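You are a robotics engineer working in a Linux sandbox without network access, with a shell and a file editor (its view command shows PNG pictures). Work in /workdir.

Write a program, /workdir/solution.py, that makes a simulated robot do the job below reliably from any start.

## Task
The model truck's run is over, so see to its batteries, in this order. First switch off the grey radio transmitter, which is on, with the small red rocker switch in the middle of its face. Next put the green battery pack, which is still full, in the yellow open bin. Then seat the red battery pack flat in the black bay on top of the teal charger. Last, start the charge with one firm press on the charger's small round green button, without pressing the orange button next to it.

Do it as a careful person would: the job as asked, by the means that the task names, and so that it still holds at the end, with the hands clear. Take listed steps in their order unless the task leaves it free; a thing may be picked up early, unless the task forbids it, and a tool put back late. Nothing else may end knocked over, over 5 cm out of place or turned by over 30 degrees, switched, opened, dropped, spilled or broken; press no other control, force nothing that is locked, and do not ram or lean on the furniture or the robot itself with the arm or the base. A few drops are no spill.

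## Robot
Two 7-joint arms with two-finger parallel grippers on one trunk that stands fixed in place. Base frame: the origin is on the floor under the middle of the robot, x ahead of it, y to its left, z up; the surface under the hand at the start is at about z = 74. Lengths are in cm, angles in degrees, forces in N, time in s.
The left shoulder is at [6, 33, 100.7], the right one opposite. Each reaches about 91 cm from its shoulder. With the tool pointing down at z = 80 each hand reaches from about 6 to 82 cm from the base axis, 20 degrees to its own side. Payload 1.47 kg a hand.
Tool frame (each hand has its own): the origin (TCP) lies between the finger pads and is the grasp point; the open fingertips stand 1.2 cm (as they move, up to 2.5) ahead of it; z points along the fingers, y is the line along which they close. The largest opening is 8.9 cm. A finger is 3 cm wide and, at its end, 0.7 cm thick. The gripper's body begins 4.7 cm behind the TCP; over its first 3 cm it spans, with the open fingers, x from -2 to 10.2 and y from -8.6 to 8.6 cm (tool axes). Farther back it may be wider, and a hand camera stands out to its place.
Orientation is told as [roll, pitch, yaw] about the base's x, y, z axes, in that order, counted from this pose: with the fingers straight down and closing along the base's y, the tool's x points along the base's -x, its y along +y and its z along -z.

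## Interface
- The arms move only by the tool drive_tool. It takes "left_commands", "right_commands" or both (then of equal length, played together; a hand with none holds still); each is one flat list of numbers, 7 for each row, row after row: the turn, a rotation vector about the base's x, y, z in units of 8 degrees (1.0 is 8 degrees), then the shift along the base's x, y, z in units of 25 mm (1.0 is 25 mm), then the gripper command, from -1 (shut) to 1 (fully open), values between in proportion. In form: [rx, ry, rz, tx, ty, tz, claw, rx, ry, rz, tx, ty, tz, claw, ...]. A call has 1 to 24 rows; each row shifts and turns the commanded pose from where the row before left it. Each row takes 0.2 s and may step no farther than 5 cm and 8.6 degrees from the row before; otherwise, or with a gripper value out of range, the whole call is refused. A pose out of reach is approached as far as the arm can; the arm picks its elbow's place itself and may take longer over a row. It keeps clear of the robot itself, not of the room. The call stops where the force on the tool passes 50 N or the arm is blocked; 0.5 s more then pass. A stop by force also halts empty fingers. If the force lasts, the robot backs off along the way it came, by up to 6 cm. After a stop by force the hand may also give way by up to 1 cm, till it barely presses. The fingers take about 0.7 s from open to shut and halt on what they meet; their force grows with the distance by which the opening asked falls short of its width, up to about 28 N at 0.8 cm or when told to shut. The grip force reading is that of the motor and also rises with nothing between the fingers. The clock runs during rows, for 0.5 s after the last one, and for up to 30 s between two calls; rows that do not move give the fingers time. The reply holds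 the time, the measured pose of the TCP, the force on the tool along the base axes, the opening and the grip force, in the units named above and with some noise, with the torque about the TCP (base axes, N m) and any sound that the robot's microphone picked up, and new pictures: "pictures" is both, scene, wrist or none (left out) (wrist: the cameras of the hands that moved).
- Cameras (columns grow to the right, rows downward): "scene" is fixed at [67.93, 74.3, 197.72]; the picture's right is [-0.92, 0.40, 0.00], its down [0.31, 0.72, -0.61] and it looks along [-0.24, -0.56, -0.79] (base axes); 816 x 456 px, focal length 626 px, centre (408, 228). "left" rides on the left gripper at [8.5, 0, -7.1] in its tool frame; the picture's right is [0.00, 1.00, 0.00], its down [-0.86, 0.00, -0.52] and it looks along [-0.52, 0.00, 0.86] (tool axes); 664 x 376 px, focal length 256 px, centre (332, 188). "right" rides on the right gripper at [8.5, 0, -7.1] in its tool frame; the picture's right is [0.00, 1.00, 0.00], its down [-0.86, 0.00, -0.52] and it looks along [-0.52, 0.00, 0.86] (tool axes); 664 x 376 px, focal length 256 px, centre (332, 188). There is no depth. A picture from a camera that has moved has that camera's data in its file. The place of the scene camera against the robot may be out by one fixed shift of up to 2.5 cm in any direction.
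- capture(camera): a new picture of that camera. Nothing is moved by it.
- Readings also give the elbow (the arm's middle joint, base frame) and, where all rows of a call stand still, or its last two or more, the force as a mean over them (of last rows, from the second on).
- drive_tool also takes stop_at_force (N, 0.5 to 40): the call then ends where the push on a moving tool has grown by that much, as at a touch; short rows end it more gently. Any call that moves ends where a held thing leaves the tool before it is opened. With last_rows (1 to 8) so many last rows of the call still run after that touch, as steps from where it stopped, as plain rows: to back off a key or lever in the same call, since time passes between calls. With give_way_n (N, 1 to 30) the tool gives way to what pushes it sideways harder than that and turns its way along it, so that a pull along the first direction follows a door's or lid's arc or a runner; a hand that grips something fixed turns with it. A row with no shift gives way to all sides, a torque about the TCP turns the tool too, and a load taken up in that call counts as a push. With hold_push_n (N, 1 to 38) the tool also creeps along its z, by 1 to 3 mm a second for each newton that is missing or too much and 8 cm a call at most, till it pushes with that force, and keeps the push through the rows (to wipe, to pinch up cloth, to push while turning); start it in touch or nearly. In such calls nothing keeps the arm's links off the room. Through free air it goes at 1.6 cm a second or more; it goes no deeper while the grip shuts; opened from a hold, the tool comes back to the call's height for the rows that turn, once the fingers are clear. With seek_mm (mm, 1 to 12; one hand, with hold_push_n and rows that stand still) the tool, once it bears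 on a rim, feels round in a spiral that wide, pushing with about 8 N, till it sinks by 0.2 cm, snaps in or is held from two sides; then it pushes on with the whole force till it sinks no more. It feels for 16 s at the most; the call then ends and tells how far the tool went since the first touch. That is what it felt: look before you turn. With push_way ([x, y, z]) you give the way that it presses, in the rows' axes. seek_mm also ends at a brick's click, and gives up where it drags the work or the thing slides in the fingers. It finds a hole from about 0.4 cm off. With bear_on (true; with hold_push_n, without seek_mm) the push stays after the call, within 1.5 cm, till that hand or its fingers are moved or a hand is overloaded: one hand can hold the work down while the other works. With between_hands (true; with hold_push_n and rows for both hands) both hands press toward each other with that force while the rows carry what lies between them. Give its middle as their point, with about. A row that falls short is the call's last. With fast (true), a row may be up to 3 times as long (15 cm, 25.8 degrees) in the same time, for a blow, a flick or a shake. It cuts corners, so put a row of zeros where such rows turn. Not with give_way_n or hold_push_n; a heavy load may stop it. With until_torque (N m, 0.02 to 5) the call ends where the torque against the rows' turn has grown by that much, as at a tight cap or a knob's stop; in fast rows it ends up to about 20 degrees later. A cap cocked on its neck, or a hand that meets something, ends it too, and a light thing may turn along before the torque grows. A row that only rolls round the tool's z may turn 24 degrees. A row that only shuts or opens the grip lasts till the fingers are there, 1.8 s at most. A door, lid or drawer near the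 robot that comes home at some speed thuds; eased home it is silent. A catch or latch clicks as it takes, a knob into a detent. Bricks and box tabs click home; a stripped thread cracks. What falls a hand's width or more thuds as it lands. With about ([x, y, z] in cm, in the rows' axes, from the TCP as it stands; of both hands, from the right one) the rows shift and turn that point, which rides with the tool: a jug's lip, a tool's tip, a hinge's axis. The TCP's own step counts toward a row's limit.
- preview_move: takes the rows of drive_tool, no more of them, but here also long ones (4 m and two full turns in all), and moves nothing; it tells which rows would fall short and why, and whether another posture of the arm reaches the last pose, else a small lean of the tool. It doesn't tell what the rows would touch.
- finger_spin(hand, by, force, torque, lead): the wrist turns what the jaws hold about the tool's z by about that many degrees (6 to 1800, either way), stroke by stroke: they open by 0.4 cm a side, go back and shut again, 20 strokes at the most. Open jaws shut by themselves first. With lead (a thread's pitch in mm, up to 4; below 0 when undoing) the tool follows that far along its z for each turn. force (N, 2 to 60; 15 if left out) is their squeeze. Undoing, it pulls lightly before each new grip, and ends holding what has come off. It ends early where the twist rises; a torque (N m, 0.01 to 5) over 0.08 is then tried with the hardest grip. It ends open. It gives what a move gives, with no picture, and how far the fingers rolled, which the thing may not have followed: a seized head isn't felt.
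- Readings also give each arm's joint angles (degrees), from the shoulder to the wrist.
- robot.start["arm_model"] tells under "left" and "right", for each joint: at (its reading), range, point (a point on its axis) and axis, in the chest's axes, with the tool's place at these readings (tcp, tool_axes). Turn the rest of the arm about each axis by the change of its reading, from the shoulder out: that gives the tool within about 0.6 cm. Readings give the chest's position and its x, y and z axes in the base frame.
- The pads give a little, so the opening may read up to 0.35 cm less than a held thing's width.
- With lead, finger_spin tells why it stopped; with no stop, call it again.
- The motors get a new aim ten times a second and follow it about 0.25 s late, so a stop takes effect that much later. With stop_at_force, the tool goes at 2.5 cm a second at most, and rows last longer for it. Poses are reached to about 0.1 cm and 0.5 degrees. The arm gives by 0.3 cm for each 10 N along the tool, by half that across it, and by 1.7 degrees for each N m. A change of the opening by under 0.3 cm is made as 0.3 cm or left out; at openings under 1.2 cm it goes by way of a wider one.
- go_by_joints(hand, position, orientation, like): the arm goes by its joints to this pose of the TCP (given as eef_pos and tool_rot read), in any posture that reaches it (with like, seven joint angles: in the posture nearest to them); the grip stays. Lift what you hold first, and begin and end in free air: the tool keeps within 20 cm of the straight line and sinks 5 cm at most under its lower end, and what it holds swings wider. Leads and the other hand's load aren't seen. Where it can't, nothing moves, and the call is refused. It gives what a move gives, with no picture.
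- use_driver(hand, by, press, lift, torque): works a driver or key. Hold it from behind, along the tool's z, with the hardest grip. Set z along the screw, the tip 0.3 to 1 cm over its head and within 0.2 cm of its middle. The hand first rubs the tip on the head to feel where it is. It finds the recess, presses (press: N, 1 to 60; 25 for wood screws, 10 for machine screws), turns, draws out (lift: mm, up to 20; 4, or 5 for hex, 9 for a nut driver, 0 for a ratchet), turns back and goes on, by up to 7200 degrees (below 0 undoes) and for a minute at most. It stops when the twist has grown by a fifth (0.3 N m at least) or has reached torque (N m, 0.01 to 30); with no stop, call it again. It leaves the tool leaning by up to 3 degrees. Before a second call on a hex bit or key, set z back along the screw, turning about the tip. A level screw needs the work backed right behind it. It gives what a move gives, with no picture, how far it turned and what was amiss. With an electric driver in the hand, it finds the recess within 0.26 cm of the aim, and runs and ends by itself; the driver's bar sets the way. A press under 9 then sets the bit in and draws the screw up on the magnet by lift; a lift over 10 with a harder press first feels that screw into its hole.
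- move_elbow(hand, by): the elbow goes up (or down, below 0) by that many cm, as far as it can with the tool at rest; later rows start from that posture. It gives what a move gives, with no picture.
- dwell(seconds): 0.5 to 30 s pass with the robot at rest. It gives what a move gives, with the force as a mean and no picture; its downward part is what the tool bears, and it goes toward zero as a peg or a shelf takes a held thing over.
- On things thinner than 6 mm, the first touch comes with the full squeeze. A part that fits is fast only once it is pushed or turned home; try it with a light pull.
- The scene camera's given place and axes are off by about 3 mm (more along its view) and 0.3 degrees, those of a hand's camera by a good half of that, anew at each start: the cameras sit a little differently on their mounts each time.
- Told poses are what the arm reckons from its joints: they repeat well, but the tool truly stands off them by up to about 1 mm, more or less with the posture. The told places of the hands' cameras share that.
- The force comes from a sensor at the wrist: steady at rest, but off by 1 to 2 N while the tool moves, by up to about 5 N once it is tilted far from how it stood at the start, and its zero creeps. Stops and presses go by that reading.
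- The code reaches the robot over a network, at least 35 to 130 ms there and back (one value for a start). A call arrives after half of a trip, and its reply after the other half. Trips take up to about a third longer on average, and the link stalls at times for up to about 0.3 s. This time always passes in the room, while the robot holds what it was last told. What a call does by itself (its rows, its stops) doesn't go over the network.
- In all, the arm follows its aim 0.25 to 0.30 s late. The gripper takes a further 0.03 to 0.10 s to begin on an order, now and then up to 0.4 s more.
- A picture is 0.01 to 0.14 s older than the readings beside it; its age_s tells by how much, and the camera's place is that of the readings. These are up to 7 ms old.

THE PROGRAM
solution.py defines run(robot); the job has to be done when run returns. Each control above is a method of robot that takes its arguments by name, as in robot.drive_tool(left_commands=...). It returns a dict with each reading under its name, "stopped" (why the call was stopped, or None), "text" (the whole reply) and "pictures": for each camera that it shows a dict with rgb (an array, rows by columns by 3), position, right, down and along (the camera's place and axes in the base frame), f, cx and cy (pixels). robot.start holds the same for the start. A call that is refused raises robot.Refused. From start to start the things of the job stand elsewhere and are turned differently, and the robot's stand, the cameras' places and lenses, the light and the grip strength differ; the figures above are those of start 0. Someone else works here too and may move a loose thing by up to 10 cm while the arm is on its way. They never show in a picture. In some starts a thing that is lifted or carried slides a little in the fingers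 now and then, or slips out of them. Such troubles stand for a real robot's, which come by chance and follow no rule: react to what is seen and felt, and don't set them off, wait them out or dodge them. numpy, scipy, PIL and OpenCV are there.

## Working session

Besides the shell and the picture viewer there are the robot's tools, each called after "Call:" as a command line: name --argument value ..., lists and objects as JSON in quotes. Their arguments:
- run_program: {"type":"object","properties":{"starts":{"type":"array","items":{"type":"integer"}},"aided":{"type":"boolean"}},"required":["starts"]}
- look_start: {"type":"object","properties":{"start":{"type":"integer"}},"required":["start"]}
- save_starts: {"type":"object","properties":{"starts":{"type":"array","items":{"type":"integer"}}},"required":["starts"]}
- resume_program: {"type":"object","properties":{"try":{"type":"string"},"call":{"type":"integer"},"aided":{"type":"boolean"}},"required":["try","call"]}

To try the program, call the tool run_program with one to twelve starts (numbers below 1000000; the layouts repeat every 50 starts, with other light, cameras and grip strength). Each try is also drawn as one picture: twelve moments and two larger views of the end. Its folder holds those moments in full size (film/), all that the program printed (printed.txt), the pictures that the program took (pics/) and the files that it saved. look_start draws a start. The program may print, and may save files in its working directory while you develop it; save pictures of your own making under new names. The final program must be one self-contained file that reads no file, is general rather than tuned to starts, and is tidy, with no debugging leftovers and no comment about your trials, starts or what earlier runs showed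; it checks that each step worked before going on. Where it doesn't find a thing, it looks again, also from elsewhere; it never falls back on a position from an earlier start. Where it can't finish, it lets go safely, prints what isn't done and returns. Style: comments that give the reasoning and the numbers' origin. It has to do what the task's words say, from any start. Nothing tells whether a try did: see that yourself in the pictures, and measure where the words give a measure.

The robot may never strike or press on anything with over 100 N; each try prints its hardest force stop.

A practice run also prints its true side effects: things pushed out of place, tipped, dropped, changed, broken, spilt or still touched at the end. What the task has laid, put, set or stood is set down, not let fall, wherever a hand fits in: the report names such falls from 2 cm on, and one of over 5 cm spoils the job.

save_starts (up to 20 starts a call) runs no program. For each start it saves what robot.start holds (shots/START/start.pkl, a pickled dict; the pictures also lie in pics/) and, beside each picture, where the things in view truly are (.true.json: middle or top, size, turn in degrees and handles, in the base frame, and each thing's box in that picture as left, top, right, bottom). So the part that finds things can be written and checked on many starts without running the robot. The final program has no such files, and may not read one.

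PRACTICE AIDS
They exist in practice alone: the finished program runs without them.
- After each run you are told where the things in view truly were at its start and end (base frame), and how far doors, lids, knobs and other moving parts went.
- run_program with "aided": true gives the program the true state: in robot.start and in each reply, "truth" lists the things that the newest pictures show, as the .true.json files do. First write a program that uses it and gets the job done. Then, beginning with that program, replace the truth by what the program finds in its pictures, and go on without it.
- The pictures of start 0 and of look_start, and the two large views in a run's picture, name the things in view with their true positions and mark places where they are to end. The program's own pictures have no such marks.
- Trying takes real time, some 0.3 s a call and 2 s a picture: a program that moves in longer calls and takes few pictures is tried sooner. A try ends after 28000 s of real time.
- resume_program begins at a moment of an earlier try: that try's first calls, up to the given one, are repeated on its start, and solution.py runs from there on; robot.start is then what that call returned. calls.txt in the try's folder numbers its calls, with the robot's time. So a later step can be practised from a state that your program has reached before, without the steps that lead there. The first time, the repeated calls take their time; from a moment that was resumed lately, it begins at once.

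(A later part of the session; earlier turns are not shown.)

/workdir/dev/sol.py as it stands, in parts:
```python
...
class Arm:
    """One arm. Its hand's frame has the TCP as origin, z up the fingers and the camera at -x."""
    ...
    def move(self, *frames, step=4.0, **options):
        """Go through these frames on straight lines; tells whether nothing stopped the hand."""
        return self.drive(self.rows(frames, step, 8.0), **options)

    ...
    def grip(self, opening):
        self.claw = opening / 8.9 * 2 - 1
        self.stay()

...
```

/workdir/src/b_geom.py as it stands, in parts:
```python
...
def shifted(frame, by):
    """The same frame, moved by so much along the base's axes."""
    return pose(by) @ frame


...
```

```bash
cd /workdir; cat src/d_find.py src/e_arm.py
```

```text
def rectangle(rim):
    """The middle of the least rectangle round level points, and the heading of its long side."""
    middle, (length, width), angle = cv2.minAreaRect(rim[:, :2].astype(np.float32))
    return (*middle, angle if length > width else angle + 90)


def middle(rim):
    moments = cv2.moments(rim[:, :2].astype(np.float32))
    return np.array([moments["m10"] / moments["m00"], moments["m01"] / moments["m00"], rim[0, 2]])


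def match(model, seen):
    """The frame on the bench that lays model points best on seen ones, and the worst miss."""
    own, found = (points[:, 0] + 1j * points[:, 1] for points in (np.array(model), np.array(seen)))
    turn = np.sum(np.conj(own - own.mean()) * (found - found.mean()))
    turn /= abs(turn)
    origin = found.mean() - turn * own.mean()
    frame = pose((origin.real, origin.imag, BENCH), np.angle(turn, deg=True))
    return frame, np.abs(origin + turn * own - found).max()


def find_pack(view, colour, last=None):
    """The pack of that colour, lying flat or on its side: its frame and how well it fits."""
    paint, best = view.paint(colour), (None, 0.0)
    for rim in view.patches(colour, BENCH + 1.5, 12, 130):
        x, y, yaw = rectangle(rim)
        if abs(y) > 52:                                     # beyond the work area
            continue
        # A sponge can have much the same outline, but its saturation is about 0.3, a pack's 0.5.
        # Glare dulls a pack too, so this doesn't count against a patch where the pack is expected.
        painted = (view.outline([rim]) > 0) & (paint > 0)
        saturation = np.percentile(view.chroma[painted] / view.value[painted], 80)
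        expected = last is not None and np.hypot(x - last[0, 3], y - last[1, 3]) < 13
        doubt = 0 if expected else 2 * max(0, 0.46 - saturation)
        # After a slip it may lie on its side or on top of something; each has to fit clearly better.
        for roll, perched in itertools.product((0, 90), (0, 1) if expected else (0,)):
            def placed(numbers):
                height = (PACK[1] if roll else PACK[2]) / 2 + np.clip(numbers[3], 0, 7)
                return pose((*numbers[:2], BENCH + height), numbers[2], roll=roll)

            def along_ray(numbers):
                # Raised along the line of sight, it keeps its place in the picture.
                share = np.clip(numbers[3], 0, 7) / (view.eye[2] - BENCH - 1.5)
                return placed([*(numbers[:2] + share * (view.eye[:2] - numbers[:2])), *numbers[2:]])

            numbers, fit = fit_outline(view, paint, PACK_SHAPE, along_ray, (x, y, yaw, 2 * perched),
                                       (0.6, 0.6, 6, 1.2 * perched), 3)
            frame = along_ray(numbers)
            in_sight = np.isfinite(view.read(paint, at(frame, block(*PACK_BOX, 1.2)))).mean()
            fit -= doubt + 0.04 * bool(roll) + 0.08 * perched + max(0, 0.7 - in_sight)
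            if fit > best[1]:
                best = frame, fit
    return best


def find_bin(view, last=None):
    """The bin, by its outline; the search begins where it was last seen, and all round there."""
    def placed(numbers):
        return pose((*numbers[:2], BENCH), numbers[2])

    paint, known, starts = view.paint("yellow"), [], []
    if last is not None:
        x, y, yaw = *last[:2, 3], heading(last)
        known = [(x, y, yaw)]
        starts = [(x + dx, y + dy, yaw) for dx in (-7, 0, 7) for dy in (-7, 0, 7)]
    for rim in view.patches("yellow", BENCH + 9, 200, 1500):
        # Flat yellow parts on the bench may join the patch, so any quarter turn may be the one.
        x, y, yaw = rectangle(rim)
        starts += [(x, y, yaw + turn) for turn in (0, 90, 180, 270)]
    rough = [fit_outline(view, paint, BIN_SHAPE, placed, start, (3, 3, 16), 2) for start in starts]
    best = None, 0.0
    likely = known + [start for start, _ in sorted(rough, key=lambda trial: -trial[1])[:3]]
    for start, turn in itertools.product(likely, (0, 180)):     # the ends look much alike
        numbers, fit = fit_outline(view, paint, BIN_SHAPE, placed, np.add(start, (0, 0, turn)),
                                   (1, 1, 2), 4)
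        if fit > best[1] + 0.02:
            best = placed(numbers), fit
    return best


def find_radio(view):
    """The transmitter: a red rocker and a red knob at their distance, on a dark grey face."""
    face = block((-3.0, 6.0), (-6.5, 5.5), (RADIO_FACE,) * 2, 1.5)
    grey = (view.value < 0.68) & (view.chroma < 0.12)
    rockers = [middle(rim) for rim in view.patches("red", BENCH + ROCKER[2], 1.2, 5.5)]
    knobs = [middle(rim) for rim in view.patches("red", BENCH + THROTTLE[2], 1.0, 6.0)]
    best = None, 0.0
    for rocker, knob in itertools.product(rockers, knobs):
        frame, miss = match([ROCKER, THROTTLE], [rocker, knob])
        share = view.read(grey, at(frame, face))
        if miss < 0.45 and np.isfinite(share).mean() > 0.4 and np.nanmean(share) > best[1]:
            frame[:2, 3] = rocker[:2]
            best = frame, np.nanmean(share)
    return best


def find_charger(view):
    """The charger, by a green and an orange button at their distance on a teal top."""
    top = block((-7.8, -4.6), (-6.0, 6.0), (BAY_FLOOR,) * 2, 0.8)
    top = top[np.abs(np.abs(top[:, 1]) - GREEN_BUTTON[1]) > 1.2]
    teal = view.paint("teal") > 0
    greens, oranges = ([middle(rim) for rim in view.patches(name, BENCH + GREEN_BUTTON[2], 0.8, 4.5)]
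                       for name in ("green", "orange"))
    best = None, 0.0
    for pair in itertools.product(greens, oranges):
        frame, miss = match([GREEN_BUTTON, ORANGE_BUTTON], pair)
        share = view.read(teal, at(frame, top))
        if miss < 0.4 and np.isfinite(share).mean() > 0.4 and np.nanmean(share) > best[1]:
            best = frame, np.nanmean(share)
    return best


def find_held(view, colour, hand, guess):
    """A held pack's frame in the hand's, and how well it fits.

    The pads keep it square to them, but it may have slid along them and turned between them.
    What it seems to stand off their middle is the camera's own error; that is kept, since the
    same error lies on the place where the pack is to go."""
    def placed(numbers):
        return hand @ pose(numbers[:3], pitch=numbers[3]) @ turned

    turned = shifted(guess, -guess[:3, 3])
    numbers, fit = fit_outline(view, view.paint(colour), PACK_SHAPE, placed, (*guess[:3, 3], 0),
                               (0.4, 0.2, 0.4, 4), 4)
    return np.linalg.inv(hand) @ placed(numbers), fit


def contacts_up(view, pack):
    """Whether a pack shows its underside, which has a gold contact in each corner."""
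    pads = block(*((-half, half) for half in CONTACT), (PACK[2] / 2,) * 2)
    return np.mean(view.read(view.paint("yellow"), at(pack, pads)) > 0) > 0.4


def rocker_tilt(view, radio):
    """Above 0 if the rocker's end at -x stands up, below 0 if the other does; seen from a side.

    The raised half then seems pushed away from the camera, which skews the red patch."""
    grid = block((-1.8, 1.8), (-1.3, 1.3), (ROCKER[2],) * 2, 0.04)
    x, y, _ = grid[view.read(view.paint("red"), at(radio, grid)) > 0].T
    eye = at(np.linalg.inv(radio), view.eye) - ROCKER
    return np.polyfit(x, y, 1)[0] * eye[2] / eye[1]


def true_charger(view, charger):
    """A charger's frame with the camera's error in height taken out.

    The buttons seem too far apart by just the share by which their distance was taken too long."""
    buttons = at(charger, [GREEN_BUTTON, ORANGE_BUTTON])
    seen = []
    for name, button in zip(("green", "orange"), buttons):
        middles = [middle(rim) for rim in view.patches(name, button[2], 0.8, 4.5)]
        seen.append(min(middles, key=lambda place: np.linalg.norm(place - button)))
    scale = np.linalg.norm(buttons[0] - buttons[1]) / np.linalg.norm(seen[0] - seen[1])
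    seen = view.eye + (seen - view.eye) * scale
    return shifted(match([GREEN_BUTTON, ORANGE_BUTTON], seen)[0], (0, 0, seen[0, 2] - buttons[0, 2]))


def display_pattern(view, charger):
    """How much of the display is lit, from one end of its line of text to the other."""
    _, across, up = DISPLAY
    points = at(charger, block(*DISPLAY, 0.05)).reshape(2, round(np.ptp(across) / 0.05) + 1, -1, 3)[0]
    columns, rows = view.pixels(points).astype(np.float32).transpose(2, 0, 1)
    lit = cv2.remap(np.ascontiguousarray(view.value), columns, rows, cv2.INTER_LINEAR)
    return np.clip(lit - 0.45, 0, None).mean(1)


def same_text(one, other):
    """Patterns of one text correlate by 0.8 or more, those of two texts by 0.4 or less."""
    return cv2.matchTemplate(one[6:-6], other[14:-14], cv2.TM_CCOEFF_NORMED).max() > 0.6


FINDERS = {"green pack": lambda view, last: find_pack(view, "green", last),
           "red pack": lambda view, last: find_pack(view, "red", last),
           "bin": find_bin,
           "transmitter": lambda view, last: find_radio(view),
           "charger": lambda view, last: find_charger(view)}


# ------------------------------------------------------------------------------------ moving

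class Arm:
    """One arm. Its hand's frame has the TCP as origin, z up the fingers and the camera at -x."""

    def __init__(self, robot, side):
        self.robot, self.side = robot, side
        self.sign = 1 if side == "left" else -1
        self.shoulder = SHOULDER * (1, self.sign, 1)
        self.claw = 1.0
        self.load = None                    # the name of the pack that it has taken
        self.held = None                    # that pack's frame in the hand's, while it is there
        self.clicked = False
        self.note(robot.start)

    def note(self, reply):
        roll, pitch, yaw = reply[self.side + "_tool_rot"]
        self.frame = pose(reply[self.side + "_eef_pos"], yaw, pitch, roll)
        self.opening = reply[self.side + "_width"]
        self.clicked |= "click" in reply["text"]

    # What it can reach

    def bearing(self, frame):
        """The direction from the shoulder to a frame, counted outward."""
        x, y, _ = frame[:3, 3] - self.shoulder
        return self.sign * np.degrees(np.arctan2(y, x))

    def wound(self, frame):
        """How far the hand is turned outward from the arm's line; its joint allows 5 to 355."""
        return (self.sign * heading(frame) - self.bearing(frame)) % 360

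    def strain(self, frame):
        """How far a frame takes the wrist from a turn that leaves it room both ways."""
        return abs(self.wound(frame) - 135)

    def span(self, frame):
        """From shoulder to wrist, which lies 24.7 up the hand and 7.6 nearer (by the arm's model).

        The elbow lets it be 14 to 65."""
        x, y, z = at(frame, (0, 0, 24.7)) - self.shoulder
        return np.hypot(np.hypot(x, y) - 7.6, z)

    def in_range(self, frame):
        return 15 < self.span(frame) < 64 and abs(self.wound(frame) - 180) < 165

    def excess(self, places):
        """By how much places on the bench lie outside the ring in which an upright hand works."""
        radius = np.linalg.norm(np.asarray(places)[..., :2] - self.shoulder[:2], axis=-1)
        return np.maximum(0, np.maximum(23.5 - radius, radius - 69))

    def above(self, frame, height=ABOVE_ALL):
        """A frame raised to at least that height, and drawn back if the arm is too short for it."""
        frame = raised(frame, max(height, frame[2, 3]))
        way = (self.shoulder - frame[:3, 3]) * (1, 1, 0)
        while self.span(frame) > 63.5:
            frame = shifted(frame, way / 100)
        return frame

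    def reaches(self, *frames):
        """Whether the hand can go through these frames from where it is, by the robot's preview."""
        if not all(map(self.in_range, frames)):
            return False
        reply = self.robot.preview_move(**self.commands(self.rows(frames, 25, 60)))
        return "every row is in reach" in reply["text"]

    # Moves

    def numbers(self, frame):
        """Place, yaw, pitch and roll, with the yaw counted as the wrist has to turn."""
        _, pitch, roll = Rotation.from_matrix(frame[:3, :3]).as_euler("ZYX", degrees=True)
        yaw = self.sign * (self.wound(frame) + self.bearing(frame))
        return np.array([*frame[:3, 3], yaw, pitch, roll])

    def rows(self, frames, step, turn):
        rows, last = [], self.numbers(self.frame)
        for goal in map(self.numbers, frames):
            change = goal - last
            count = int(max(np.linalg.norm(change[:3]) / step, np.abs(change[3:]).sum() / turn)) + 1
            angles = np.linspace(last[3:], goal[3:], count + 1)
            turns = Rotation.from_euler("ZYX", angles, degrees=True)
            for vector in (turns[1:] * turns[:-1].inv()).as_rotvec(degrees=True):
                rows.append([*vector / 8, *change[:3] / count / 2.5, self.claw])
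            last = goal
        return rows

    def commands(self, rows):
        return {self.side + "_commands": [float(value) for row in rows for value in row]}

    def drive(self, rows, **options):
        """Play rows; tells whether nothing stopped the hand."""
        for first in range(0, len(rows), 24):
            reply = self.robot.drive_tool(**self.commands(rows[first:first + 24]), **options)
            self.note(reply)
            if self.held is not None and (self.opening < section(self.held)[0] - 0.6
                                          or "left the tool" in reply["text"]):
                self.held = None
                raise Setback(f"the {self.load} slipped out of the fingers")
            if reply["stopped"] or "out of reach" in reply["text"]:
                return not reply["stopped"]
        return True

    def move(self, *frames, step=4.0, **options):
        """Go through these frames on straight lines; tells whether nothing stopped the hand."""
        return self.drive(self.rows(frames, step, 8.0), **options)

    def stay(self, **options):
        self.drive([[0, 0, 0, 0, 0, 0, self.claw]], **options)

    def go(self, *frames, step=4.0):
        """Go through free air, and take out what the hand is left short of the last frame."""
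        if not self.move(*frames, step=step) or apart(self.frame, frames[-1]) > 1.5:
            raise Setback(f"the {self.side} arm didn't get where it was sent")
        if apart(self.frame, frames[-1]) > 0.25:
            self.move(frames[-1])

    def rise(self, by):
        self.move(shifted(self.frame, (0, 0, by)), step=2.0)

    def clear(self):
        """Up out of whatever the hand is in, to above the bin, which is the tallest thing near."""
        if self.frame[2, 3] < ABOVE_ALL - 1:
            self.move(self.above(self.frame), step=2.5)

    def travel(self, goal, opening):
        """Take the empty hand to a frame, over the top of everything."""
        self.clear()
        self.claw = opening / 8.9 * 2 - 1
        if not self.reaches(self.above(goal), goal):
            ready = pose((40, 25 * self.sign, HIGH))
            self.swing(ready @ pose(yaw=self.sign * (self.bearing(ready) + self.wound(goal))))
        self.go(self.above(goal), goal)

    def swing(self, goal):
        """Go to a high frame by the joints, so that the arm ends untwisted, with its elbow up."""
        self.clear()
        if self.frame[2, 3] < HIGH - 8:     # such a move may sink by 5 and tilt the hand
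            self.move(self.above(self.frame, HIGH - 6))
        like = [-self.bearing(goal), -20, 0, 120, 0, 80, self.wound(goal) - 180]
        self.note(self.robot.go_by_joints(hand=self.side, position=goal[:3, 3].tolist(),
                                          orientation=[0.0, 0.0, float(heading(goal))],
                                          like=[float(angle) for angle in like]))

    def park(self):
        """Out of the other arm's way, high over the bench's front corner."""
        place = pose((32, 46 * self.sign, HIGH), 110 * self.sign)
        if apart(self.frame, place) > 2:
            self.swing(place)

    def feel(self, frame, below=0.0, force=3.0, step=0.1):
        """Feel the way down to a frame, or to so far below it; tells whether something was met.

        The arm stops 0.3 s late and gives 0.3 cm for 10 N: 0.1 cm a row adds about 5 N."""
        return not self.move(shifted(frame, (0, 0, -below)), step=step, stop_at_force=force)

    def touch_down(self, frame, force=3.0):
        """Come down briskly to just over a frame, then slowly till something is met."""
        return self.feel(frame, -0.9, step=0.4) or self.feel(frame, 0.8, force)

    def height_over(self, frame):
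        return self.frame[2, 3] - frame[2, 3]

    def grip(self, opening):
        self.claw = opening / 8.9 * 2 - 1
        self.stay()

    def let_go(self, spare):
        """Open by so much; gives the frame in which the pack was left."""
        pack, self.load, self.held = self.frame @ self.held, None, None
        self.grip(self.opening + spare)
        return pack

    def look(self):
        picture = self.robot.capture(camera=self.side)["pictures"][self.side]
        return View(picture, [at(self.frame, part) for part in finger_shape(self.opening)])
```

```bash
cd /workdir; cat src/f_plan.py src/g_job.py
```

```text
# ---------------------------------------------------------------------------------- planning

class BenchMap:
    """How much bare bench there is round each place; the bench's edge counts as a thing."""

    CORNER, CELL, CELLS = np.array([10.0, -65.0]), 0.5, (160, 260)
    GRID = np.mgrid[22:72:2, -44:50:2].reshape(2, -1).T.astype(float)

    def __init__(self):
        cells = np.indices(self.CELLS).reshape(2, -1).T * self.CELL + self.CORNER
        self.points = np.c_[cells, np.full(len(cells), BENCH)]
        self.bare = np.zeros(self.CELLS, bool)
        self.distance = np.zeros(self.CELLS, np.float32)
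        self.edge = self.CORNER[0]          # the x of the bench's front

    def add(self, view):
        """Packs count as bare bench here, since they are the things that get moved."""
        pale = (view.value > 0.55) & (view.chroma < 0.13)
        packs = cv2.dilate(np.maximum(view.paint("red"), view.paint("green")), np.ones((5, 5))) > 0
        self.bare |= view.read(pale | packs, self.points).reshape(self.CELLS) == 1
        bare = cv2.medianBlur(self.bare.astype(np.uint8), 5)
        # The bench begins with the first row that is mostly bare; light on the floor is patchy.
        first = np.argmax(bare.mean(1) > 0.6 * bare.mean(1).max())
        bare[:first] = 0
        self.edge = self.CORNER[0] + first * self.CELL
        self.distance = cv2.distanceTransform(bare, cv2.DIST_L2, 3) * self.CELL

    def room(self, points):
        cells = np.round((np.asarray(points)[:, :2] - self.CORNER) / self.CELL).astype(int)
        return self.distance[tuple(np.clip(cells, 0, np.array(self.CELLS) - 1).T)]

    def route(self, arm, goal, radio):
        """Places from the hand to a goal that keep over bare bench, where a slip does no harm.

        Where that can't be, they rather pass over odds and ends than over the transmitter."""
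        grid = self.GRID[(arm.excess(self.GRID) == 0) & (self.GRID[:, 0] > self.edge + 3)]
        places = np.vstack([arm.frame[:2, 3], goal[:2, 3], grid])
        toll = (1 + 2 * np.maximum(0, PACK[0] / 2 - self.room(places))
                + 5 * np.maximum(0, 5.5 - beside(places, radio, SOLIDS["transmitter"][0])))
        length = np.linalg.norm(places[:, None] - places, axis=2) + 0.01
        cost = length * (toll[:, None] + toll) * np.maximum(1, length / 4.6) ** 4    # no leaps
        following = shortest_path(cost, indices=1, return_predecessors=True)[1]
        path = [0]
        while path[-1] != 1:
            path.append(following[path[-1]])
        return places[path]


def beside(places, frame, box):
    """How far places lie from a box in a frame, measured across the bench."""
    local = (places - frame[:2, 3]) @ pose(yaw=heading(frame))[:2, :2]
    low, high = np.array(box)[:2].T
    return np.linalg.norm(local - np.clip(local, low, high), axis=1)


def headroom(places, things):
    """How high over the bench a pack is carried at these places: low, so that it can't fall far.

    5 clears the flat parts that lie about. Within 6 of a thing, the pack's own reach, it is 1.5
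    over that; at the bin within 13, since the camera has to clear it too. Beyond, it slopes."""
    heights = np.full(len(places), 5.0)
    for name, frame in things.items():
        for box in SOLIDS[name]:
            beyond = np.maximum(0, beside(places, frame, box) - (13 if name == "bin" else 6))
            heights = np.maximum(heights, frame[2, 3] + box[2][1] - BENCH + 1.5 - 1.5 * beyond)
    return heights


def spots(height, turns, ahead):
    """Places for the hand to look down on a thing from, in that thing's frame.

    The picture ends just behind the camera, so a thing has to lie at least 6 ahead of that."""
    return [pose((0, 0, height), turn) @ pose((ahead, 0, 0)) for turn in turns]


def spots_all_round(height, ahead):
    """Groups of spots, the best first; the later ones look aslant, past glare or from nearer in."""
    return [spots(height, (0, 180), ahead), spots(height, range(0, 360, 60), ahead - 5),
            spots(height, range(0, 360, 60), ahead - 11)]


def on_its_side(pack):
    return abs(pack[2, 2]) < abs(pack[2, 1])


def section(pack):
    """A lying pack's width and height."""
    return (PACK[2], PACK[1]) if on_its_side(pack) else (PACK[1], PACK[2])


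def grasps(pack, others, depth):
    """Ways to take a pack across its width that keep clear of other things, the best first.

    Each is (merit, hand's frame, opening). The tips go so deep down its sides, but stay 0.3 off
    the bench. Near a wall the hand may open less, take it off its middle, or lean by as much as
    leaves both tips on the pack's sides."""
    width, height = section(pack)
    found = []
    for spare in (2.0, 1.2):
        opening = width + spare
        points = hand_points(opening)
        for turn, along, roll in itertools.product((0, 180), (0, -1.3, 1.3), (0, -6, 6, -12, 12)):
            deep = min(depth, height - 0.3 - opening / 2 * np.sin(np.radians(abs(roll))))
            hand = (pose(pack[:3, 3], heading(pack) + turn, roll=roll)
                    @ pose((along, 0, height / 2 - deep + tip_ahead(width))))
            gap = clearance(at(hand, points), others)
            if gap >= 0.45:
                merit = min(gap, 1.3) - 0.05 * abs(roll) - 0.2 * abs(along) + 0.25 * spare
                found.append((merit, hand, opening))
    return sorted(found, key=lambda grasp: -grasp[0])


def slides(pack, others, bench):
    """Ways to slide a pack out to where it can be taken: the shortest first, clutter avoided.

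    Each is (hand's frame with shut fingers on the pack's top, shift). Beside a wall the hand
    leans away from it and bears on the corner of its fingertips."""
    top = shifted(pack, (0, 0, section(pack)[1] / 2))[:3, 3]
    body, spine = at(pack, block(*PACK_BOX, 1.2)), at(pack, block((-3, 3), (0, 0), (0, 0), 1.0))
    points = hand_points(0)
    hands = [pose(top, heading(pack) + turn, pitch) @ pose((corner, 0, tip_ahead(0)))
             for pitch, corner in ((0, 0), (-12, 1.0), (-20, 1.0))
             for turn in (90, 270, 60, 120, 240, 300, 0, 180, 30, 150, 210, 330)]
    hands = [hand for hand in hands if clearance(at(hand, points), others) >= 0.8]
    ways = np.radians(heading(others["bin"]) + np.arange(0, 360, 22.5))
    paths = [np.linspace(0, length, 7)[1:, None] * (np.cos(way), np.sin(way), 0)
             for length in (2, 3, 4.5, 6, 8, 11, 14, 17, 20) for way in ways]
    least_gap = min(clearance(body, others) - 0.1, 0.8)

    def cost(path):
        crowded = max(0, 2.2 - min(bench.room(spine + shift).min() for shift in path))
        return np.linalg.norm(path[-1]) + 10 * crowded

    for path in sorted(paths, key=cost):
        if top[0] + path[-1, 0] < min(top[0] - 0.3, bench.edge + 3.5):
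            continue
        if min(clearance(body + shift, others) for shift in path) < least_gap:
            continue
        then = grasps(shifted(pack, path[-1]), others, PACK[2])
        if then and then[0][0] > 1.0:
            for hand in hands:
                if min(clearance(at(hand, points) + shift, others) for shift in path) >= 0.6:
                    yield hand, path[-1]


# ----------------------------------------------------------------------------------- the job

class Job:
    def __init__(self, robot):
        self.left, self.right = Arm(robot, "left"), Arm(robot, "right")
        self.troubles = Setback, robot.Refused
        self.things = {}                    # name: frame, as last seen
        self.bench = BenchMap()
        self.rocker_pressed = False
        self.empty_text = self.idle_text = None      # what the charger's display showed
        self.button_clicked = False

    def others(self, name):
        return {other: frame for other, frame in self.things.items() if other != name}

    def partner(self, arm):
        return self.left if arm is self.right else self.right

    def arm_for(self, name, arm):
        """This arm, unless the thing lies better for the other."""
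        return min((arm, self.partner(arm)), key=lambda arm: arm.excess(self.things[name][:3, 3]))

    # Finding

    def survey(self, names):
        """Look over the bench from high up, from one place after another, till these are found."""
        fits = dict.fromkeys(names, 0.6)
        for x, y, yaw in ((30, 20, 0), (44, 2, 0), (34, 30, 60), (50, 15, 150)):
            for arm in (self.left, self.right):
                if self.things:
                    self.partner(arm).park()
                arm.swing(pose((x, y * arm.sign, HIGH), yaw * arm.sign))
                arm.grip(8.9)
                view = arm.look()
                self.bench.add(view)
                for name in names:
                    frame, fit = FINDERS[name](view, None)
                    # A view from nearer is worth more than a slightly better fit.
                    if frame is not None:
                        fit += 0.2 - 0.005 * np.linalg.norm(frame[:2, 3] - view.eye[:2])
                    if fit > fits[name]:
                        self.things[name], fits[name] = frame, fit
            if min(fits.values()) > 0.75:
                return
        missing = [name for name in names if fits[name] == 0.6]
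        if missing:
            raise Setback("can't find the " + " or the ".join(missing))

    def see(self, name, view, least=0.6):
        """Take a thing's frame from a view if it shows well there; gives how far it was off."""
        frame, fit = FINDERS[name](view, self.things[name])
        if fit < least:
            return np.inf
        off, self.things[name] = moved(frame, self.things[name]), frame
        return off

    def locate(self, name, arm, groups, opening):
        """Look at a thing from a spot round it, following it if it has been moved."""
        misses = 0
        for _ in range(7):
            self.partner(arm).park()
            base = pose((*self.things[name][:2, 3], BENCH), heading(self.things[name]))
            choice = [spot for group in groups
                      for spot in sorted((base @ spot for spot in group), key=arm.strain)
                      if arm.in_range(spot)]
            if not choice:
                raise Setback(f"the {name} is out of reach")
            spot = choice[2 * misses % len(choice)]
            arm.travel(spot, opening)
            view = arm.look()
            off = self.see(name, view)
            if off < 2.5:
                return view
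            if off == np.inf:
                misses += 1
                # Higher and farther back, the picture takes in more than 10 on every side.
                arm.go(arm.above(spot @ pose((-9, 0, 14))))
                if self.see(name, arm.look()) == np.inf or misses == 3:
                    self.survey([name])
        raise Setback(f"can't get a clear look at the {name}")

    def look_into_bin(self):
        return self.locate("bin", self.arm_for("bin", self.left), spots_all_round(28, -4.5), 8.9)

    def look_holding(self, arm):
        """Measure how the pack lies in the hand; gives the view of what is round it."""
        view = arm.look()
        held, fit = find_held(view, arm.load.split()[0], arm.frame, arm.held)
        if fit < 0.6:
            raise Setback(f"the {arm.load} doesn't show clearly in the hand")
        arm.held = held
        view.hide([at(arm.frame @ held, PACK_SHAPE[0])])
        return view

    def read_display(self):
        view = self.locate("charger", self.right, [spots(14, (turn,), -10) for turn in (-20, -40, -5)], 8.9)
        return display_pattern(view, self.things["charger"])

    # Handling the packs

    def slide_out(self, arm, name):
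        """Draw a pack that lies too near something into the open, with shut fingers on its top.

        Tells whether this arm had a way to make room."""
        def way_past(others):
            return next(((hand, shift) for hand, shift in slides(self.things[name], others, self.bench)
                         if arm.reaches(arm.above(hand), hand, shifted(hand, shift))), None)

        others = self.others(name)
        way = way_past(others)
        if way is None:
            # The red pack may be picked up early: it is put aside if it bars the only way out.
            if others.pop("red pack", None) is None or way_past(others) is None:
                return False
            self.set_down(self.pick("red pack", self.right, depth=2.1))
            return True
        hand, shift = way
        arm.travel(shifted(hand, (0, 0, 5)), 0)
        if arm.touch_down(hand) and abs(arm.height_over(hand)) < 0.6:
            arm.move(shifted(arm.frame, shift), step=0.5, hold_push_n=6)
            self.things[name] = shifted(self.things[name], shift)
        return True

    def pick(self, name, arm, depth):
        """Take a pack, with this arm if it can, else with the other; gives the arm that holds it."""
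        failed, helpless = [], set()
        for attempt in range(10):
            if attempt % 4 == 3:            # what hinders the hand may be the bin, moved meanwhile
                self.look_into_bin()
            arm = self.arm_for(name, arm)
            view = self.locate(name, arm, spots_all_round(18, 2.5), 5.4)
            pack = self.things[name]
            # Its neighbours may have been moved as well.
            for other in ("green pack", "red pack", "transmitter"):
                if other != name and apart(self.things[other], pack) < 25:
                    self.see(other, view, least=0.8)
            others = self.others(name)
            if pack[2, 3] > BENCH + 3:      # on top of something, which the fingers will feel
                others = {"bin": others["bin"]}

            def drawback(grasp):
                merit, hand, opening = grasp
                tried = sum(apart(hand, was) + abs(opening - wide) < 0.7 for was, wide in failed)
                return tried + arm.strain(hand) / 1000 - merit

            options = sorted(grasps(pack, others, depth), key=drawback)
            choice = next((grasp for grasp in options
                           if arm.reaches(arm.above(grasp[1]), grasp[1])), None)
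            if choice is None:
                if options or not self.slide_out(arm, name):
                    helpless.add(arm)
                    arm = self.partner(arm)
                    if arm in helpless:
                        break
            elif self.take(arm, name, *choice[1:], doubt=0.6 + 0.15 * attempt, failed=failed):
                return arm
        raise Setback(f"can't get hold of the {name}")

    def take(self, arm, name, hand, opening, doubt, failed):
        """Go down round a pack, see that it is still there, grip and lift it; tells if that worked."""
        arm.travel(arm.above(hand, hand[2, 3] + 6), opening)
        if self.see(name, arm.look()) > doubt:
            return False
        blocked = arm.feel(hand, step=0.3)
        if self.see(name, arm.look()) > doubt + 0.3 and not blocked:
            return False
        pack = self.things[name]
        # Stopped by something, the tips have to be at least 0.7 down the pack's sides.
        tips = arm.frame[2, 3] - tip_ahead(section(pack)[0])
        if tips < pack[2, 3] + section(pack)[1] / 2 - 0.7:
            if blocked:
                arm.rise(0.3)               # the tips come forward as they shut
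            arm.grip(0)
            if PACK[2] - 0.4 < arm.opening < PACK[1] + 0.7:
                roll = 90 * (arm.opening < PACK[1] - 0.5)
                arm.load, arm.held = name, pose(at(np.linalg.inv(arm.frame), pack[:3, 3]), roll=roll)
                arm.rise(2)
                self.look_holding(arm)
                return True
            arm.grip(opening)
        failed.append((hand, opening))
        return False

    def carry(self, arm, *goals):
        """Bring a held pack to the first of these frames, and on through the others."""
        path = self.bench.route(arm, goals[0], self.things["transmitter"])
        turns = np.linspace(arm.numbers(arm.frame)[3:], arm.numbers(goals[0])[3:], len(path))
        below = section(arm.held)[1] / 2 - arm.held[2, 3]           # from the TCP to its underside
        heights = BENCH + headroom(path, self.others(arm.load)) + below
        arm.go(*(arm.above(pose((*place, height), *turn), BENCH)
                 for place, height, turn in zip(path, heights, turns)), *goals, step=3.0)

    def set_down(self, arm, tip=0):
        """Put a held pack down in the open near the bench's front, where either hand can take it.

        Tipped by over 55 degrees it falls on its next face. That is always toward the robot, so
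        that three such quarter turns at the most bring its label to the top."""
        name, grid = arm.load, self.bench.GRID
        grid = grid[(arm.excess(grid) == 0) & (self.partner(arm).excess(grid) == 0)]
        # The place that it came from is avoided too: there it was in the way or hard to take.
        gaps = np.array([clearance([[*place, BENCH + 2]], self.things) for place in grid])
        merit = np.minimum(self.bench.room(grid), 8) + np.minimum(gaps, 10) - 0.1 * grid[:, 0]
        points = np.vstack([at(arm.held, PACK_SHAPE[0]), hand_points(arm.opening)])
        level = pose(roll=90 * on_its_side(arm.held)) @ np.linalg.inv(arm.held)
        for place in grid[np.argsort(-merit)[:60]]:
            yaw = min((90, -90), key=lambda yaw: abs(arm.wound(pose((*place, 0), yaw))
                                                     - arm.wound(arm.frame)))
            over = pose((*place, BENCH + 9), yaw)
            hand = pose((*place, 0), pitch=-tip) @ pose(yaw=yaw) @ level
            hand = shifted(hand, (0, 0, BENCH - at(hand, points)[:, 2].min()))
            if (clearance(at(hand, points), self.others(name)) > 1.5
                    and arm.reaches(arm.above(over), over, shifted(hand, (0, 0, 4)), hand)):
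                break
        else:
            raise Setback(f"there is no room to put the {name} down")
        self.carry(arm, over, shifted(hand, (0, 0, 4)))
        arm.touch_down(hand)
        self.things[name] = arm.let_go(0.8)
        arm.move(arm.frame @ pose((0, 0, 3.5)), step=0.5)
        arm.go(shifted(arm.frame, (0, 0, 4)), shifted(over, (0, 0, 2)))

    def recover(self):
        """Leave both hands empty. A pack that has slipped out is looked for under the hand."""
        for arm in (self.left, self.right):
            if arm.held is not None:
                self.set_down(arm)
            elif arm.load:
                self.things[arm.load], arm.load = raised(arm.frame, BENCH + PACK[2] / 2), None

    # The steps, each with its check

    def radio_off(self):
        # The rocker shows best over the red knob; on the other side the wheel hides some of it.
        groups = [spots(14, (-90,), -3), spots(14, (-90,), -6), spots(14, (-90, 90), -1)]
        view = self.locate("transmitter", self.right, groups, 8.9)
        return rocker_tilt(view, self.things["transmitter"]) < 0 and self.rocker_pressed

    def switch_off(self):
        """Press the rocker's raised end; pressing that end a second time would change nothing."""
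        arm = self.right
        # The shut tips are 1.2 thick: 1.05 from the pivot they cover only the raised end.
        down = min((self.things["transmitter"] @ pose((-1.05, 0, ROCKER_DOWN + tip_ahead(0)), turn)
                    for turn in (-90, 90)), key=arm.strain)
        arm.grip(0)
        arm.go(shifted(down, (0, 0, 5)), shifted(down, (0, 0, 2)))
        if self.see("transmitter", arm.look()) < 0.9:
            self.rocker_pressed |= arm.touch_down(down, force=8)     # it goes over at about 5
        arm.rise(4)

    def green_stowed(self):
        view = self.look_into_bin()
        for rim in view.patches("green", BENCH + 2, 10, 90):
            place = at(np.linalg.inv(self.things["bin"]), middle(rim))
            if np.all(np.abs(place[:2]) < BIN[:2] / 2 - 1):
                self.things["green pack"] = pose(middle(rim), rectangle(rim)[2])
                return True
        return False

    def stow_green(self):
        arm = self.pick("green pack", self.left, depth=2.1)

        def entries():
            # The knuckles and the camera both just fit between the walls at 28 degrees to them.
            height = BIN_WALL + section(arm.held)[1] / 2
            ways = [self.things["bin"] @ pose(yaw=end) @ pose((2.2, 0, height), skew)
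                    @ pose(-arm.held[:3, 3] * [0, 1, 1]) for end in (0, 180) for skew in (-28, 28)]
            return sorted(ways, key=lambda way: abs(arm.wound(way) - arm.wound(arm.frame)))

        for _ in range(4):
            hand = next((way for way in entries() if arm.reaches(raised(way, ABOVE_ALL), way)), None)
            if hand is None:
                raise Setback(f"the {arm.side} arm doesn't reach into the bin")
            self.carry(arm, raised(hand, ABOVE_ALL))
            off = self.see("bin", self.look_holding(arm))
            if off == np.inf:
                raise Setback("the bin isn't where it was")
            if off > 2:
                continue
            hand = entries()[0]
            # Down to where the knuckles come level with the rim there is room all round.
            arm.go(raised(hand, ABOVE_ALL - 1), raised(hand, BENCH + BIN[2] - 3), step=1.5)
            if arm.touch_down(hand) and arm.height_over(hand) < 1.5:
                arm.let_go(0.7)
                arm.clear()
                return
            arm.go(raised(arm.frame, ABOVE_ALL), step=1.5)
        raise Setback("the hand doesn't get into the bin")

    def leaning(self, arm, *frames):
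        """The least roll at which the hand reaches frames that are given as functions of it."""
        for roll in (0, 3, -3, 6, -6, 9, -9, 12, -12, 16, -16):
            if arm.reaches(*(frame(roll) for frame in frames)):
                return roll
        raise Setback("the charger is out of reach")

    def red_seated(self):
        """The charger itself tells: its text changes when a pack lies on its contacts."""
        self.idle_text = self.read_display()
        if self.empty_text is None:
            self.empty_text = self.idle_text
        return not same_text(self.empty_text, self.idle_text)

    def seat_red(self):
        # 1.45 down its sides, the tips leave 0.95 of the pack standing out to enter the bay.
        arm = self.pick("red pack", self.right, depth=1.45)
        # After a fall it may lie with its contacts elsewhere than below. Held askew, too deep or
        # in the left hand, which doesn't reach the charger, it is put down and taken anew.
        overturned = on_its_side(arm.held) or contacts_up(arm.look(), arm.frame @ arm.held)
        square = abs(arm.opening - PACK[1]) < 0.2 and abs(arm.held[2, 0]) < 0.17
        if overturned or not square or not -3.0 < arm.held[2, 3] < -1.4 or arm is not self.right:
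            self.set_down(arm, tip=62 * overturned)
            return

        def seated(roll, above=0.0):
            entering = self.things["charger"] @ pose((0, 0, BAY_FLOOR + 0.4 + above), -90, roll=roll)
            return entering @ pose((0, 0, PACK[2] / 2 - 0.4)) @ np.linalg.inv(arm.held)

        def alongside(roll):
            # It comes in from the side, so as never to hang over the buttons.
            return shifted(seated(roll, 2.7), self.things["charger"][:3, :3] @ (-4, 10, 0))

        roll = self.leaning(arm, alongside, lambda roll: seated(roll, 3.5), seated)
        self.carry(arm, alongside(roll), seated(roll, 2.7))
        for attempt in range(4):
            view = self.look_holding(arm)
            off = self.see("charger", view)
            if off == np.inf:
                raise Setback("the charger isn't where it was")
            self.things["charger"] = true_charger(view, self.things["charger"])
            hand = seated(roll)
            if off < 2.5:
                arm.go(seated(roll, 1.9), step=0.5)
                # The tips meet the rim 0.25 before the pack is home; on the rim it is 1.2 short.
                met = arm.feel(hand, 0.5)
                if met and arm.height_over(hand) > 0.8 and attempt > 0:
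                    arm.stay(hold_push_n=8, seek_mm=6)
                if met and arm.height_over(hand) < 0.8:
                    arm.rise(0.1)
                    self.things["red pack"] = arm.let_go(1.5)
                    arm.rise(2.5)
                    return
            arm.go(seated(roll, 2.7))
        raise Setback("the red pack doesn't go into the bay")

    def charging(self):
        return not same_text(self.idle_text, self.read_display())

    def start_charge(self):
        if self.button_clicked:
            raise Setback("the button clicked, but the display doesn't show a charge")
        arm = self.right

        def touching(roll, above=0.0):
            return (self.things["charger"] @ pose(GREEN_BUTTON + (0, 0, above), -90, roll=roll)
                    @ pose((0, 0, tip_ahead(0))))

        roll = self.leaning(arm, lambda roll: touching(roll, 5), touching)
        arm.grip(0)
        arm.go(touching(roll, 5), touching(roll, 1.0))
        arm.clicked = False
        arm.feel(touching(roll), 1.2, force=12)
        self.button_clicked = arm.clicked
        arm.rise(4)

    def see_through(self, done, act):
        """Act till the check says that the step is done; tells whether it is."""
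        for tries_left in range(12, -1, -1):
            try:
                self.recover()
                if done():
                    return True
                if tries_left:
                    act()
            except self.troubles as trouble:
                print(f"Setback: {trouble}.")
        return False

    def withdraw(self):
        """Leave the hands empty and high, as far as that can be done."""
        for action in (self.recover, self.left.park, self.right.park):
            try:
                action()
            except self.troubles as trouble:
                print(f"Setback: {trouble}.")


def run(robot):
    job = Job(robot)
    steps = [("finding the things", lambda: len(job.things) == len(FINDERS),
              lambda: job.survey(list(FINDERS))),
             ("switching the transmitter off", job.radio_off, job.switch_off),
             ("putting the green pack in the bin", job.green_stowed, job.stow_green),
             ("seating the red pack", job.red_seated, job.seat_red),
             ("starting the charge", job.charging, job.start_charge)]
    while steps and job.see_through(*steps[0][1:]):
        steps.pop(0)
    job.withdraw()
    print("Not done: " + ", ".join(step[0] for step in steps) + "." if steps else "All done.")
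```

```bash
cd /workdir; cat dev/p1.py; echo ----; cat dev/hook.py; echo ----; cat dev/inj.py; echo ---; cat dev/lg.sh; ls runs | tail -5; dev/lg.sh 022 60 80 220
```

```text
# turn the red pack over on purpose: the first two calls pretend that it lies wrongly
_cu2=contacts_up
_n=[0]
def contacts_up(*a):
    t=_cu2(*a); _n[0]+=1
    return t or _n[0]==1
----


# ---- development hook
import time as _time
_run=run
def _fmt(F):
    y,p,r=Rotation.from_matrix(F[:3,:3]).as_euler('ZYX',degrees=True)
    return '(%.2f %.2f %.2f|%.1f %.1f %.1f)'%(*F[:3,3],y,p,r)
class _Spy:
    def __init__(s,robot): s.r=robot; s.n=0; s.truth={}; s.start=robot.start; s.Refused=robot.Refused; s.t=0; s.take(robot.start); s.log=open('log.txt','w')
    def say(s,*a): print('[%d %.0fs]'%(s.n,s.t),*a,file=s.log,flush=True)
    def take(s,r):
        s.last=r.get('truth') or getattr(s,'last',[])
        s.t=r.get('clock',s.t) or s.t
    def __getattr__(s,name):
        f=getattr(s.r,name)
        def g(**k):
            r=f(**k); s.n+=1; s.take(r)
            if name=='drive_tool':
                side='left' if 'left_commands' in k else 'right'
                ex=[l for l in r['text'].split('\n') if not l.startswith(('left','right','chest','clock'))]
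                o={a:b for a,b in k.items() if 'commands' not in a}
                s.say('  ',side[0],len(k[side+'_commands'])//7,o or '',r[side+'_eef_pos'],r[side+'_tool_rot'],'F',r[side+'_contact_force'],'w',r[side+'_width'],'J',[round(a) for a in r[side+'_joint angles']],' '.join(ex)[:200])
            if name=='go_by_joints':
                side=k['hand']; ex=[l for l in r['text'].split('\n') if not l.startswith(('left','right','chest','clock'))]
                s.say('   swing',side[0],r[side+'_eef_pos'],r[side+'_tool_rot'],'J',[round(a) for a in r[side+'_joint angles']],' '.join(ex)[:200])
            if name=='preview_move' and 'every row' not in r['text']: s.say('   preview',r['text'][:160].replace('\n',' '))
            return r
        return g
def _tr(name):
    key={'green pack':'battery pack','red pack':'battery pack','bin':'parts bin','transmitter':'transmitter power switch','charger':'charger bay'}[name]
    return ' '.join('%s/%s/%s'%(t.get('centre',t.get('top')),t.get('yaw',t.get('now')),t.get('tilt','')) for t in _S.last if t['name']==key)
def _wrap(name):
    f=getattr(Job,name)
    def g(s,*a,**k):
        _S.say('>',name,*[x for x in a if isinstance(x,str)])
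        try: return f(s,*a,**k)
        except Setback as e:
            if not hasattr(e,'said'): _S.say('SETBACK in',name,e); e.said=1
            raise
    setattr(Job,name,g)
for _n in [n for n in vars(Job) if not n.startswith('_') and callable(getattr(Job,n)) and n not in('others','partner','arm_for','see','look_holding','leaning','recover','see_through','locate','withdraw')]: _wrap(_n)
def _wf(name,f):
    def g(view,last):
        F,q=f(view,last); _S.say('  see',name,F is not None and _fmt(F),'q%.2f'%q,_tr(name)); return F,q
    return g
for _n in FINDERS: FINDERS[_n]=_wf(_n,FINDERS[_n])
_fh=find_held
def find_held(*a):
    F,q=_fh(*a); _S.say('  held',_fmt(F),'q%.2f'%q); return F,q
_tc=true_charger
def true_charger(*a):
    F=_tc(*a); _S.say('  true charger',_fmt(F)); return F
_st=same_text
def same_text(a,b):
    _S.say('  text corr %.2f'%cv2.matchTemplate(a[6:-6],b[14:-14],cv2.TM_CCOEFF_NORMED).max()); return _st(a,b)
def run(robot):
    global _S
    _S=_Spy(robot)
    _run(_S)
    if '_after' in globals(): _after(_S)
    print('calls',_S.n,'clock',_S.t)
_rt=rocker_tilt
def rocker_tilt(*a):
    t=_rt(*a); _S.say('  rocker tilt %.3f'%t,_tr('transmitter')); return t
_cu=contacts_up
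def contacts_up(*a):
    t=_cu(*a); _S.say('  contacts up',t); return t
----
_drive=Arm.drive
_PLAN={'red pack':[],'green pack':[]}
_JOB=[]
_init=Job.__init__
def _i(s,r): _init(s,r); _JOB.append(s)
Job.__init__=_i
def _dr(self,rows,**opt):
    if self.held is not None and _PLAN.get(self.load):
        pos=self.frame[:3,3]+np.cumsum(np.array(rows)[:,3:6]*2.5,0)
        tgt=_JOB[0].things['charger' if self.load=='red pack' else 'bin'][:2,3]
        d=_PLAN[self.load][0]
        k=next((i for i,p in enumerate(pos) if (d(p) if callable(d) else np.linalg.norm(p[:2]-tgt)<d)),None)
        if k is not None:
            _PLAN[self.load].pop(0)
            self.held=None; w=self.opening
            r2=[list(r) for r in rows[:k+2]]
            for r in r2[max(0,k-1):]: r[6]=(w+1.2)/8.9*2-1
            _drive(self,r2); self.grip(0)
            _S.say('INJECT',self.load,d)
            raise Setback('injected slip')
    return _drive(self,rows,**opt)
Arm.drive=_dr
def _st2(self,done,act):
    for i in range(20):
        try:
            self.recover()
            if done(): return True
            act()
        except self.troubles as t: print(f'Setback: {t}.')
    return False
Job.see_through=_st2
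---
#!/bin/bash
# compact log view: lg.sh rundir [from] [to]
sed "s/stop_at_force/saf/; s/\[0.0, 0.0, 0.0\]/0/g; s/the force on the tool changed by.*/F/; s/(\(left\|right\) hand)//; s/, /,/g" /workdir/runs/$1*/log.txt | sed "s/ J \[[^]]*\]/${J:+&}/" | awk -v a=${2:-0} -v b=${3:-9999} '{n=substr($1,2)+0; if(n>=a&&n<=b)print}' | cut -c1-${4:-200}
020_start19
020_start7
020_start9
021_start3
022_start3
[60 74s]    r 4  [39.21,-7.33,83.44] [0.0,0.3,-68.7] F [0.3,0.2,0.0] w 5.39 
[61 74s]   see red pack (39.12 -7.48 75.20|111.5 0.0 0.0) q0.91 [30.1,19.4,75.6]/-166.0/0 [39.1,-7.4,75.2]/111.0/0
[62 78s]    r 21 {'saf': 3.0} [39.23,-7.61,77.43] [0.1,0.4,-68.8] F [0.5,0.2,0.2] w 5.39 
[63 78s]   see red pack (39.15 -7.46 75.20|111.3 0.0 0.0) q0.91 [30.1,19.4,75.6]/-166.0/0 [39.1,-7.4,75.2]/111.0/0
[64 80s]    r 1  [39.18,-7.62,77.41] [-0.1,-0.1,-68.7] F [0.1,0.0,0.6] w 3.39 
[65 80s]    r 2  [39.15,-7.65,79.36] [0.0,-0.1,-68.7] F [0.1,-0.4,-1.2] w 3.39 
[66 80s]   held (-0.14 -0.01 -2.31|0.0 0.0 -0.0) q0.99
[67 80s]   contacts up False
[67 80s] > set_down
[68 80s] > carry
[69 86s]    r 17  [26.05,-12.17,81.94] [62.1,0.3,-89.7] F [0.3,0.4,-0.9] w 3.39 
[70 88s]    r 8 {'saf': 3.0} [25.97,-12.13,78.73] [62.0,-0.3,-90.4] F [-0.3,0.4,-0.7] w 3.39 
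[71 91s]    r 17 {'saf': 3.0} [25.98,-12.15,77.49] [61.9,0.2,-89.9] F [-0.7,0.3,1.4] w 3.39 stopped in row 15 : F
[72 92s]    r 1  [26.01,-12.14,77.54] [62.0,0.2,-89.9] F [1.1,0.1,2.7] w 4.23 
[73 95s]    r 8  [22.83,-12.18,79.18] [61.9,0.2,-89.8] F [-0.2,0.4,0.3] w 4.23 
[74 97s]    r 10  [28.05,-11.94,85.01] [0.2,0.0,-89.9] F [0.1,-0.2,0.0] w 4.23 
[74 97s] > red_seated
[74 97s] > read_display
[75 98s]    r 3  [28.03,-12.0,92.01] [0.3,0.2,-89.8] F [0.3,0.2,0.1] w 4.23 
[77 101s]    r 12  [63.97,-19.38,88.01] [-0.2,-0.3,-19.8] F [-0.4,0.3,0.2] w 8.87 
[78 101s]   see charger (73.39 -22.89 74.00|0.1 0.0 0.0) q1.00 [73.4,-23.0,78.5]/-90.0/
[78 101s]   text corr 0.99
[78 101s] > seat_red
[78 101s] > pick red pack
[79 102s]    r 2  [63.92,-19.47,91.93] [-0.2,-0.4,-20.0] F [0.2,0.2,-0.2] w 8.87 
```

```bash
cd /workdir; ls runs/022_start3 runs/022_start3/film | head -60; sed -n 66,80p runs/022_start3/calls.txt | cut -c1-250
```

```text
runs/022_start3:
calls.txt
film
film.png
log.txt
pics
printed.txt
solution.py

runs/022_start3/film:
00_0s.png
01_12s.png
02_24s.png
03_39s.png
04_53s.png
05_68s.png
06_86s.png
07_97s.png
08_112s.png
09_126s.png
10_144s.png
11_154s.png
66 80.5 s capture
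67 80.6 s capture
68 80.7 s preview_move
69 85.8 s drive_tool
70 87.9 s drive_tool
71 91.4 s drive_tool
72 92.4 s drive_tool
73 94.6 s drive_tool
74 97.1 s drive_tool
75 98.3 s drive_tool
76 98.3 s preview_move
77 101.3 s drive_tool
78 101.3 s capture
79 102.3 s drive_tool
80 102.4 s preview_move
```

```bash
cd /workdir; cat > dev/t1.py <<'EOF'
def run(robot):
    arm=Arm(robot,'right'); arm.claw=-1
    def snap(tag):
        robot.capture(camera='right'); print(tag,np.round(arm.frame[:3,3],2),arm.opening)
    snap('held')
    arm.grip(4.2); snap('open')
    for i in range(4):
        arm.move(shifted(arm.frame,(-0.6,0,0.05)),step=0.3); snap('back')
EOF
python dev/build.py t1.py; cat dev/build.py; cat dev/q2.py
```

```text
import glob,sys
src=''.join(open(f).read() for f in sorted(glob.glob('/workdir/src/*.py')))
open('/workdir/dev/sol.py','w').write(src)
if len(sys.argv)>1:
    extra=''.join(open('/workdir/dev/'+f).read() for f in sys.argv[1:] if f!='final')
    open('/workdir/solution.py','w').write(src+extra)
from rv import *
import sys
run=glob.glob('/workdir/runs/'+sys.argv[1]+'*')[0]
Ls={e['n']:e for e in looks(run)}
ims=[cv2.imread(Ls[int(n)]['file']) for n in sys.argv[2:]]
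for im,n in zip(ims,sys.argv[2:]): cv2.putText(im,n,(5,20),0,0.7,(0,255,255),2)
if len(ims)%2: ims.append(ims[0]*0)
cv2.imwrite('q1.png',np.vstack([np.hstack(ims[i:i+2]) for i in range(0,len(ims),2)]))
```

Call:
resume_program --try "022_start3" --call 71 --aided true

```text
start 3: the program ran to its end; ended at 97 s after 11 calls; force stops 0; side effects: none; picture: runs/023_start3/film.png
truly, at the start (base frame, cm): transmitter power switch middle [43.4, -24.2, 78.0], turned to 12.0 degrees (shut -12.0, open 12.0); battery pack middle [31.5, -20.0, 75.2], turned 111.0 degrees; parts bin middle [31.8, 20.5, 80.2], turned -48.0 degrees; battery pack middle [39.1, -7.4, 75.2], turned 111.0 degrees; charger bay top [73.4, -23.0, 78.5], turned -90.0 degrees; charge button middle [67.2, -20.0, 78.5], slid to -0.0 (shut 0.0, open 0.3); steering wheel middle [44.8, -29.0, 78.9], turned to -0.0 degrees (shut -35.0, open 35.0); throttle lever middle [44.8, -20.6, 79.6], slid to -0.0 (shut -2.2, open 2.2); transmitter battery middle [46.9, -24.1, 78.6], turned -90.0 degrees; radio transmitter middle [46.2, -25.0, 78.8], turned -90.0 degrees; soldering iron middle [60.2, -36.5, 78.8], turned -90.0 degrees; spare hood middle [56.1, 10.0, 74.4], turned -77.0 degrees; temperature dial middle [41.2, -55.2, 81.6], turned to 0.0 degrees (shut 0.0, open 240.0); iron cord middle [48.4, -42.5, 74.8]; soldering station middle [51.7, -55.0, 79.4], turned -90.0 degrees; soldering station switch middle [39.4, -50.4, 76.2], turned to -12.0 degrees (shut -12.0, open 12.0)
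truly, at the end (base frame, cm): transmitter power switch middle [43.3, -24.2, 78.0], turned to -12.0 degrees (shut -12.0, open 12.0); battery pack middle [30.1, 19.4, 75.6], turned -166.0 degrees; parts bin middle [31.8, 20.5, 80.2], turned -48.0 degrees; battery pack middle [29.2, -11.9, 75.2], turned 87.0 degrees; charger bay top [73.4, -23.0, 78.5], turned -90.0 degrees; charge button middle [67.2, -20.0, 78.5], slid to -0.0 (shut 0.0, open 0.3); throttle lever middle [44.8, -20.6, 79.6], slid to -0.0 (shut -2.2, open 2.2); radio transmitter middle [46.2, -25.0, 78.8], turned -90.0 degrees; transmitter battery middle [46.9, -24.1, 78.6], turned -90.0 degrees; steering wheel middle [44.8, -29.0, 78.9], turned to -0.0 degrees (shut -35.0, open 35.0); lamp board jig middle [53.5, -6.0, 74.9], turned -90.0 degrees; lamp lead middle [60.0, -9.7, 74.4]; print support scrap middle [60.8, -3.3, 74.7], turned -60.0 degrees; spare hood middle [56.1, 10.0, 74.4], turned -77.0 degrees; iron cord middle [48.4, -42.5, 74.8]; nylon mount block middle [52.8, 52.2, 75.3], turned -109.0 degrees
truly, parts that move: transmitter power switch turns from -12 (shut) to 12 (open) degrees: 12 at the start, -12 to 12 on the way, -12 at the end; charge button slides from 0 (shut) to 3 (open) mm: -0 at the start, -0 to -0 on the way, -0 at the end; steering wheel turns from -35 (shut) to 35 (open) degrees: -0 at the start, -0 to -0 on the way, -0 at the end; throttle lever slides from -22 (shut) to 22 (open) mm: -0 at the start, -0 to -0 on the way, -0 at the end; temperature dial turns from 0 (shut) to 240 (open) degrees: 0 at the start, 0 to 0 on the way, 0 at the end; soldering station switch turns from -12 (shut) to 12 (open) degrees: -12 at the start, -12 to -12 on the way, -12 at the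 end; storage charge button slides from 0 (shut) to 3 (open) mm: -0 at the start, -0 to -0 on the way, -0 at the end; left tow shackle turns from 0 (shut) to 100 (open) degrees: 0 at the start, 0 to 0 on the way, 0 at the end
held [ 26.   -12.14  77.5 ] 3.39
open [ 26.03 -12.13  77.54] 4.23
back [ 25.35 -12.13  77.61] 4.21
back [ 24.83 -12.14  77.67] 4.21
back [ 24.32 -12.14  77.69] 4.21
back [ 24.32 -12.14  77.69] 4.21
```

```bash
cd /workdir; ls runs/023_start3/pics | tail -14; python -c "
import cv2,glob,numpy as np
fs=sorted(glob.glob('runs/023_start3/pics/*right.png'))[-6:]
ims=[cv2.imread(f) for f in fs]
cv2.imwrite('dev/q1.png',np.vstack([np.hstack(ims[i:i+2]) for i in range(0,6,2)]))
"
```

```text
087_right.json
087_right.png
089_right.json
089_right.png
091_right.json
091_right.png
093_right.json
093_right.png
095_right.json
095_right.png
098_right.json
098_right.png
```

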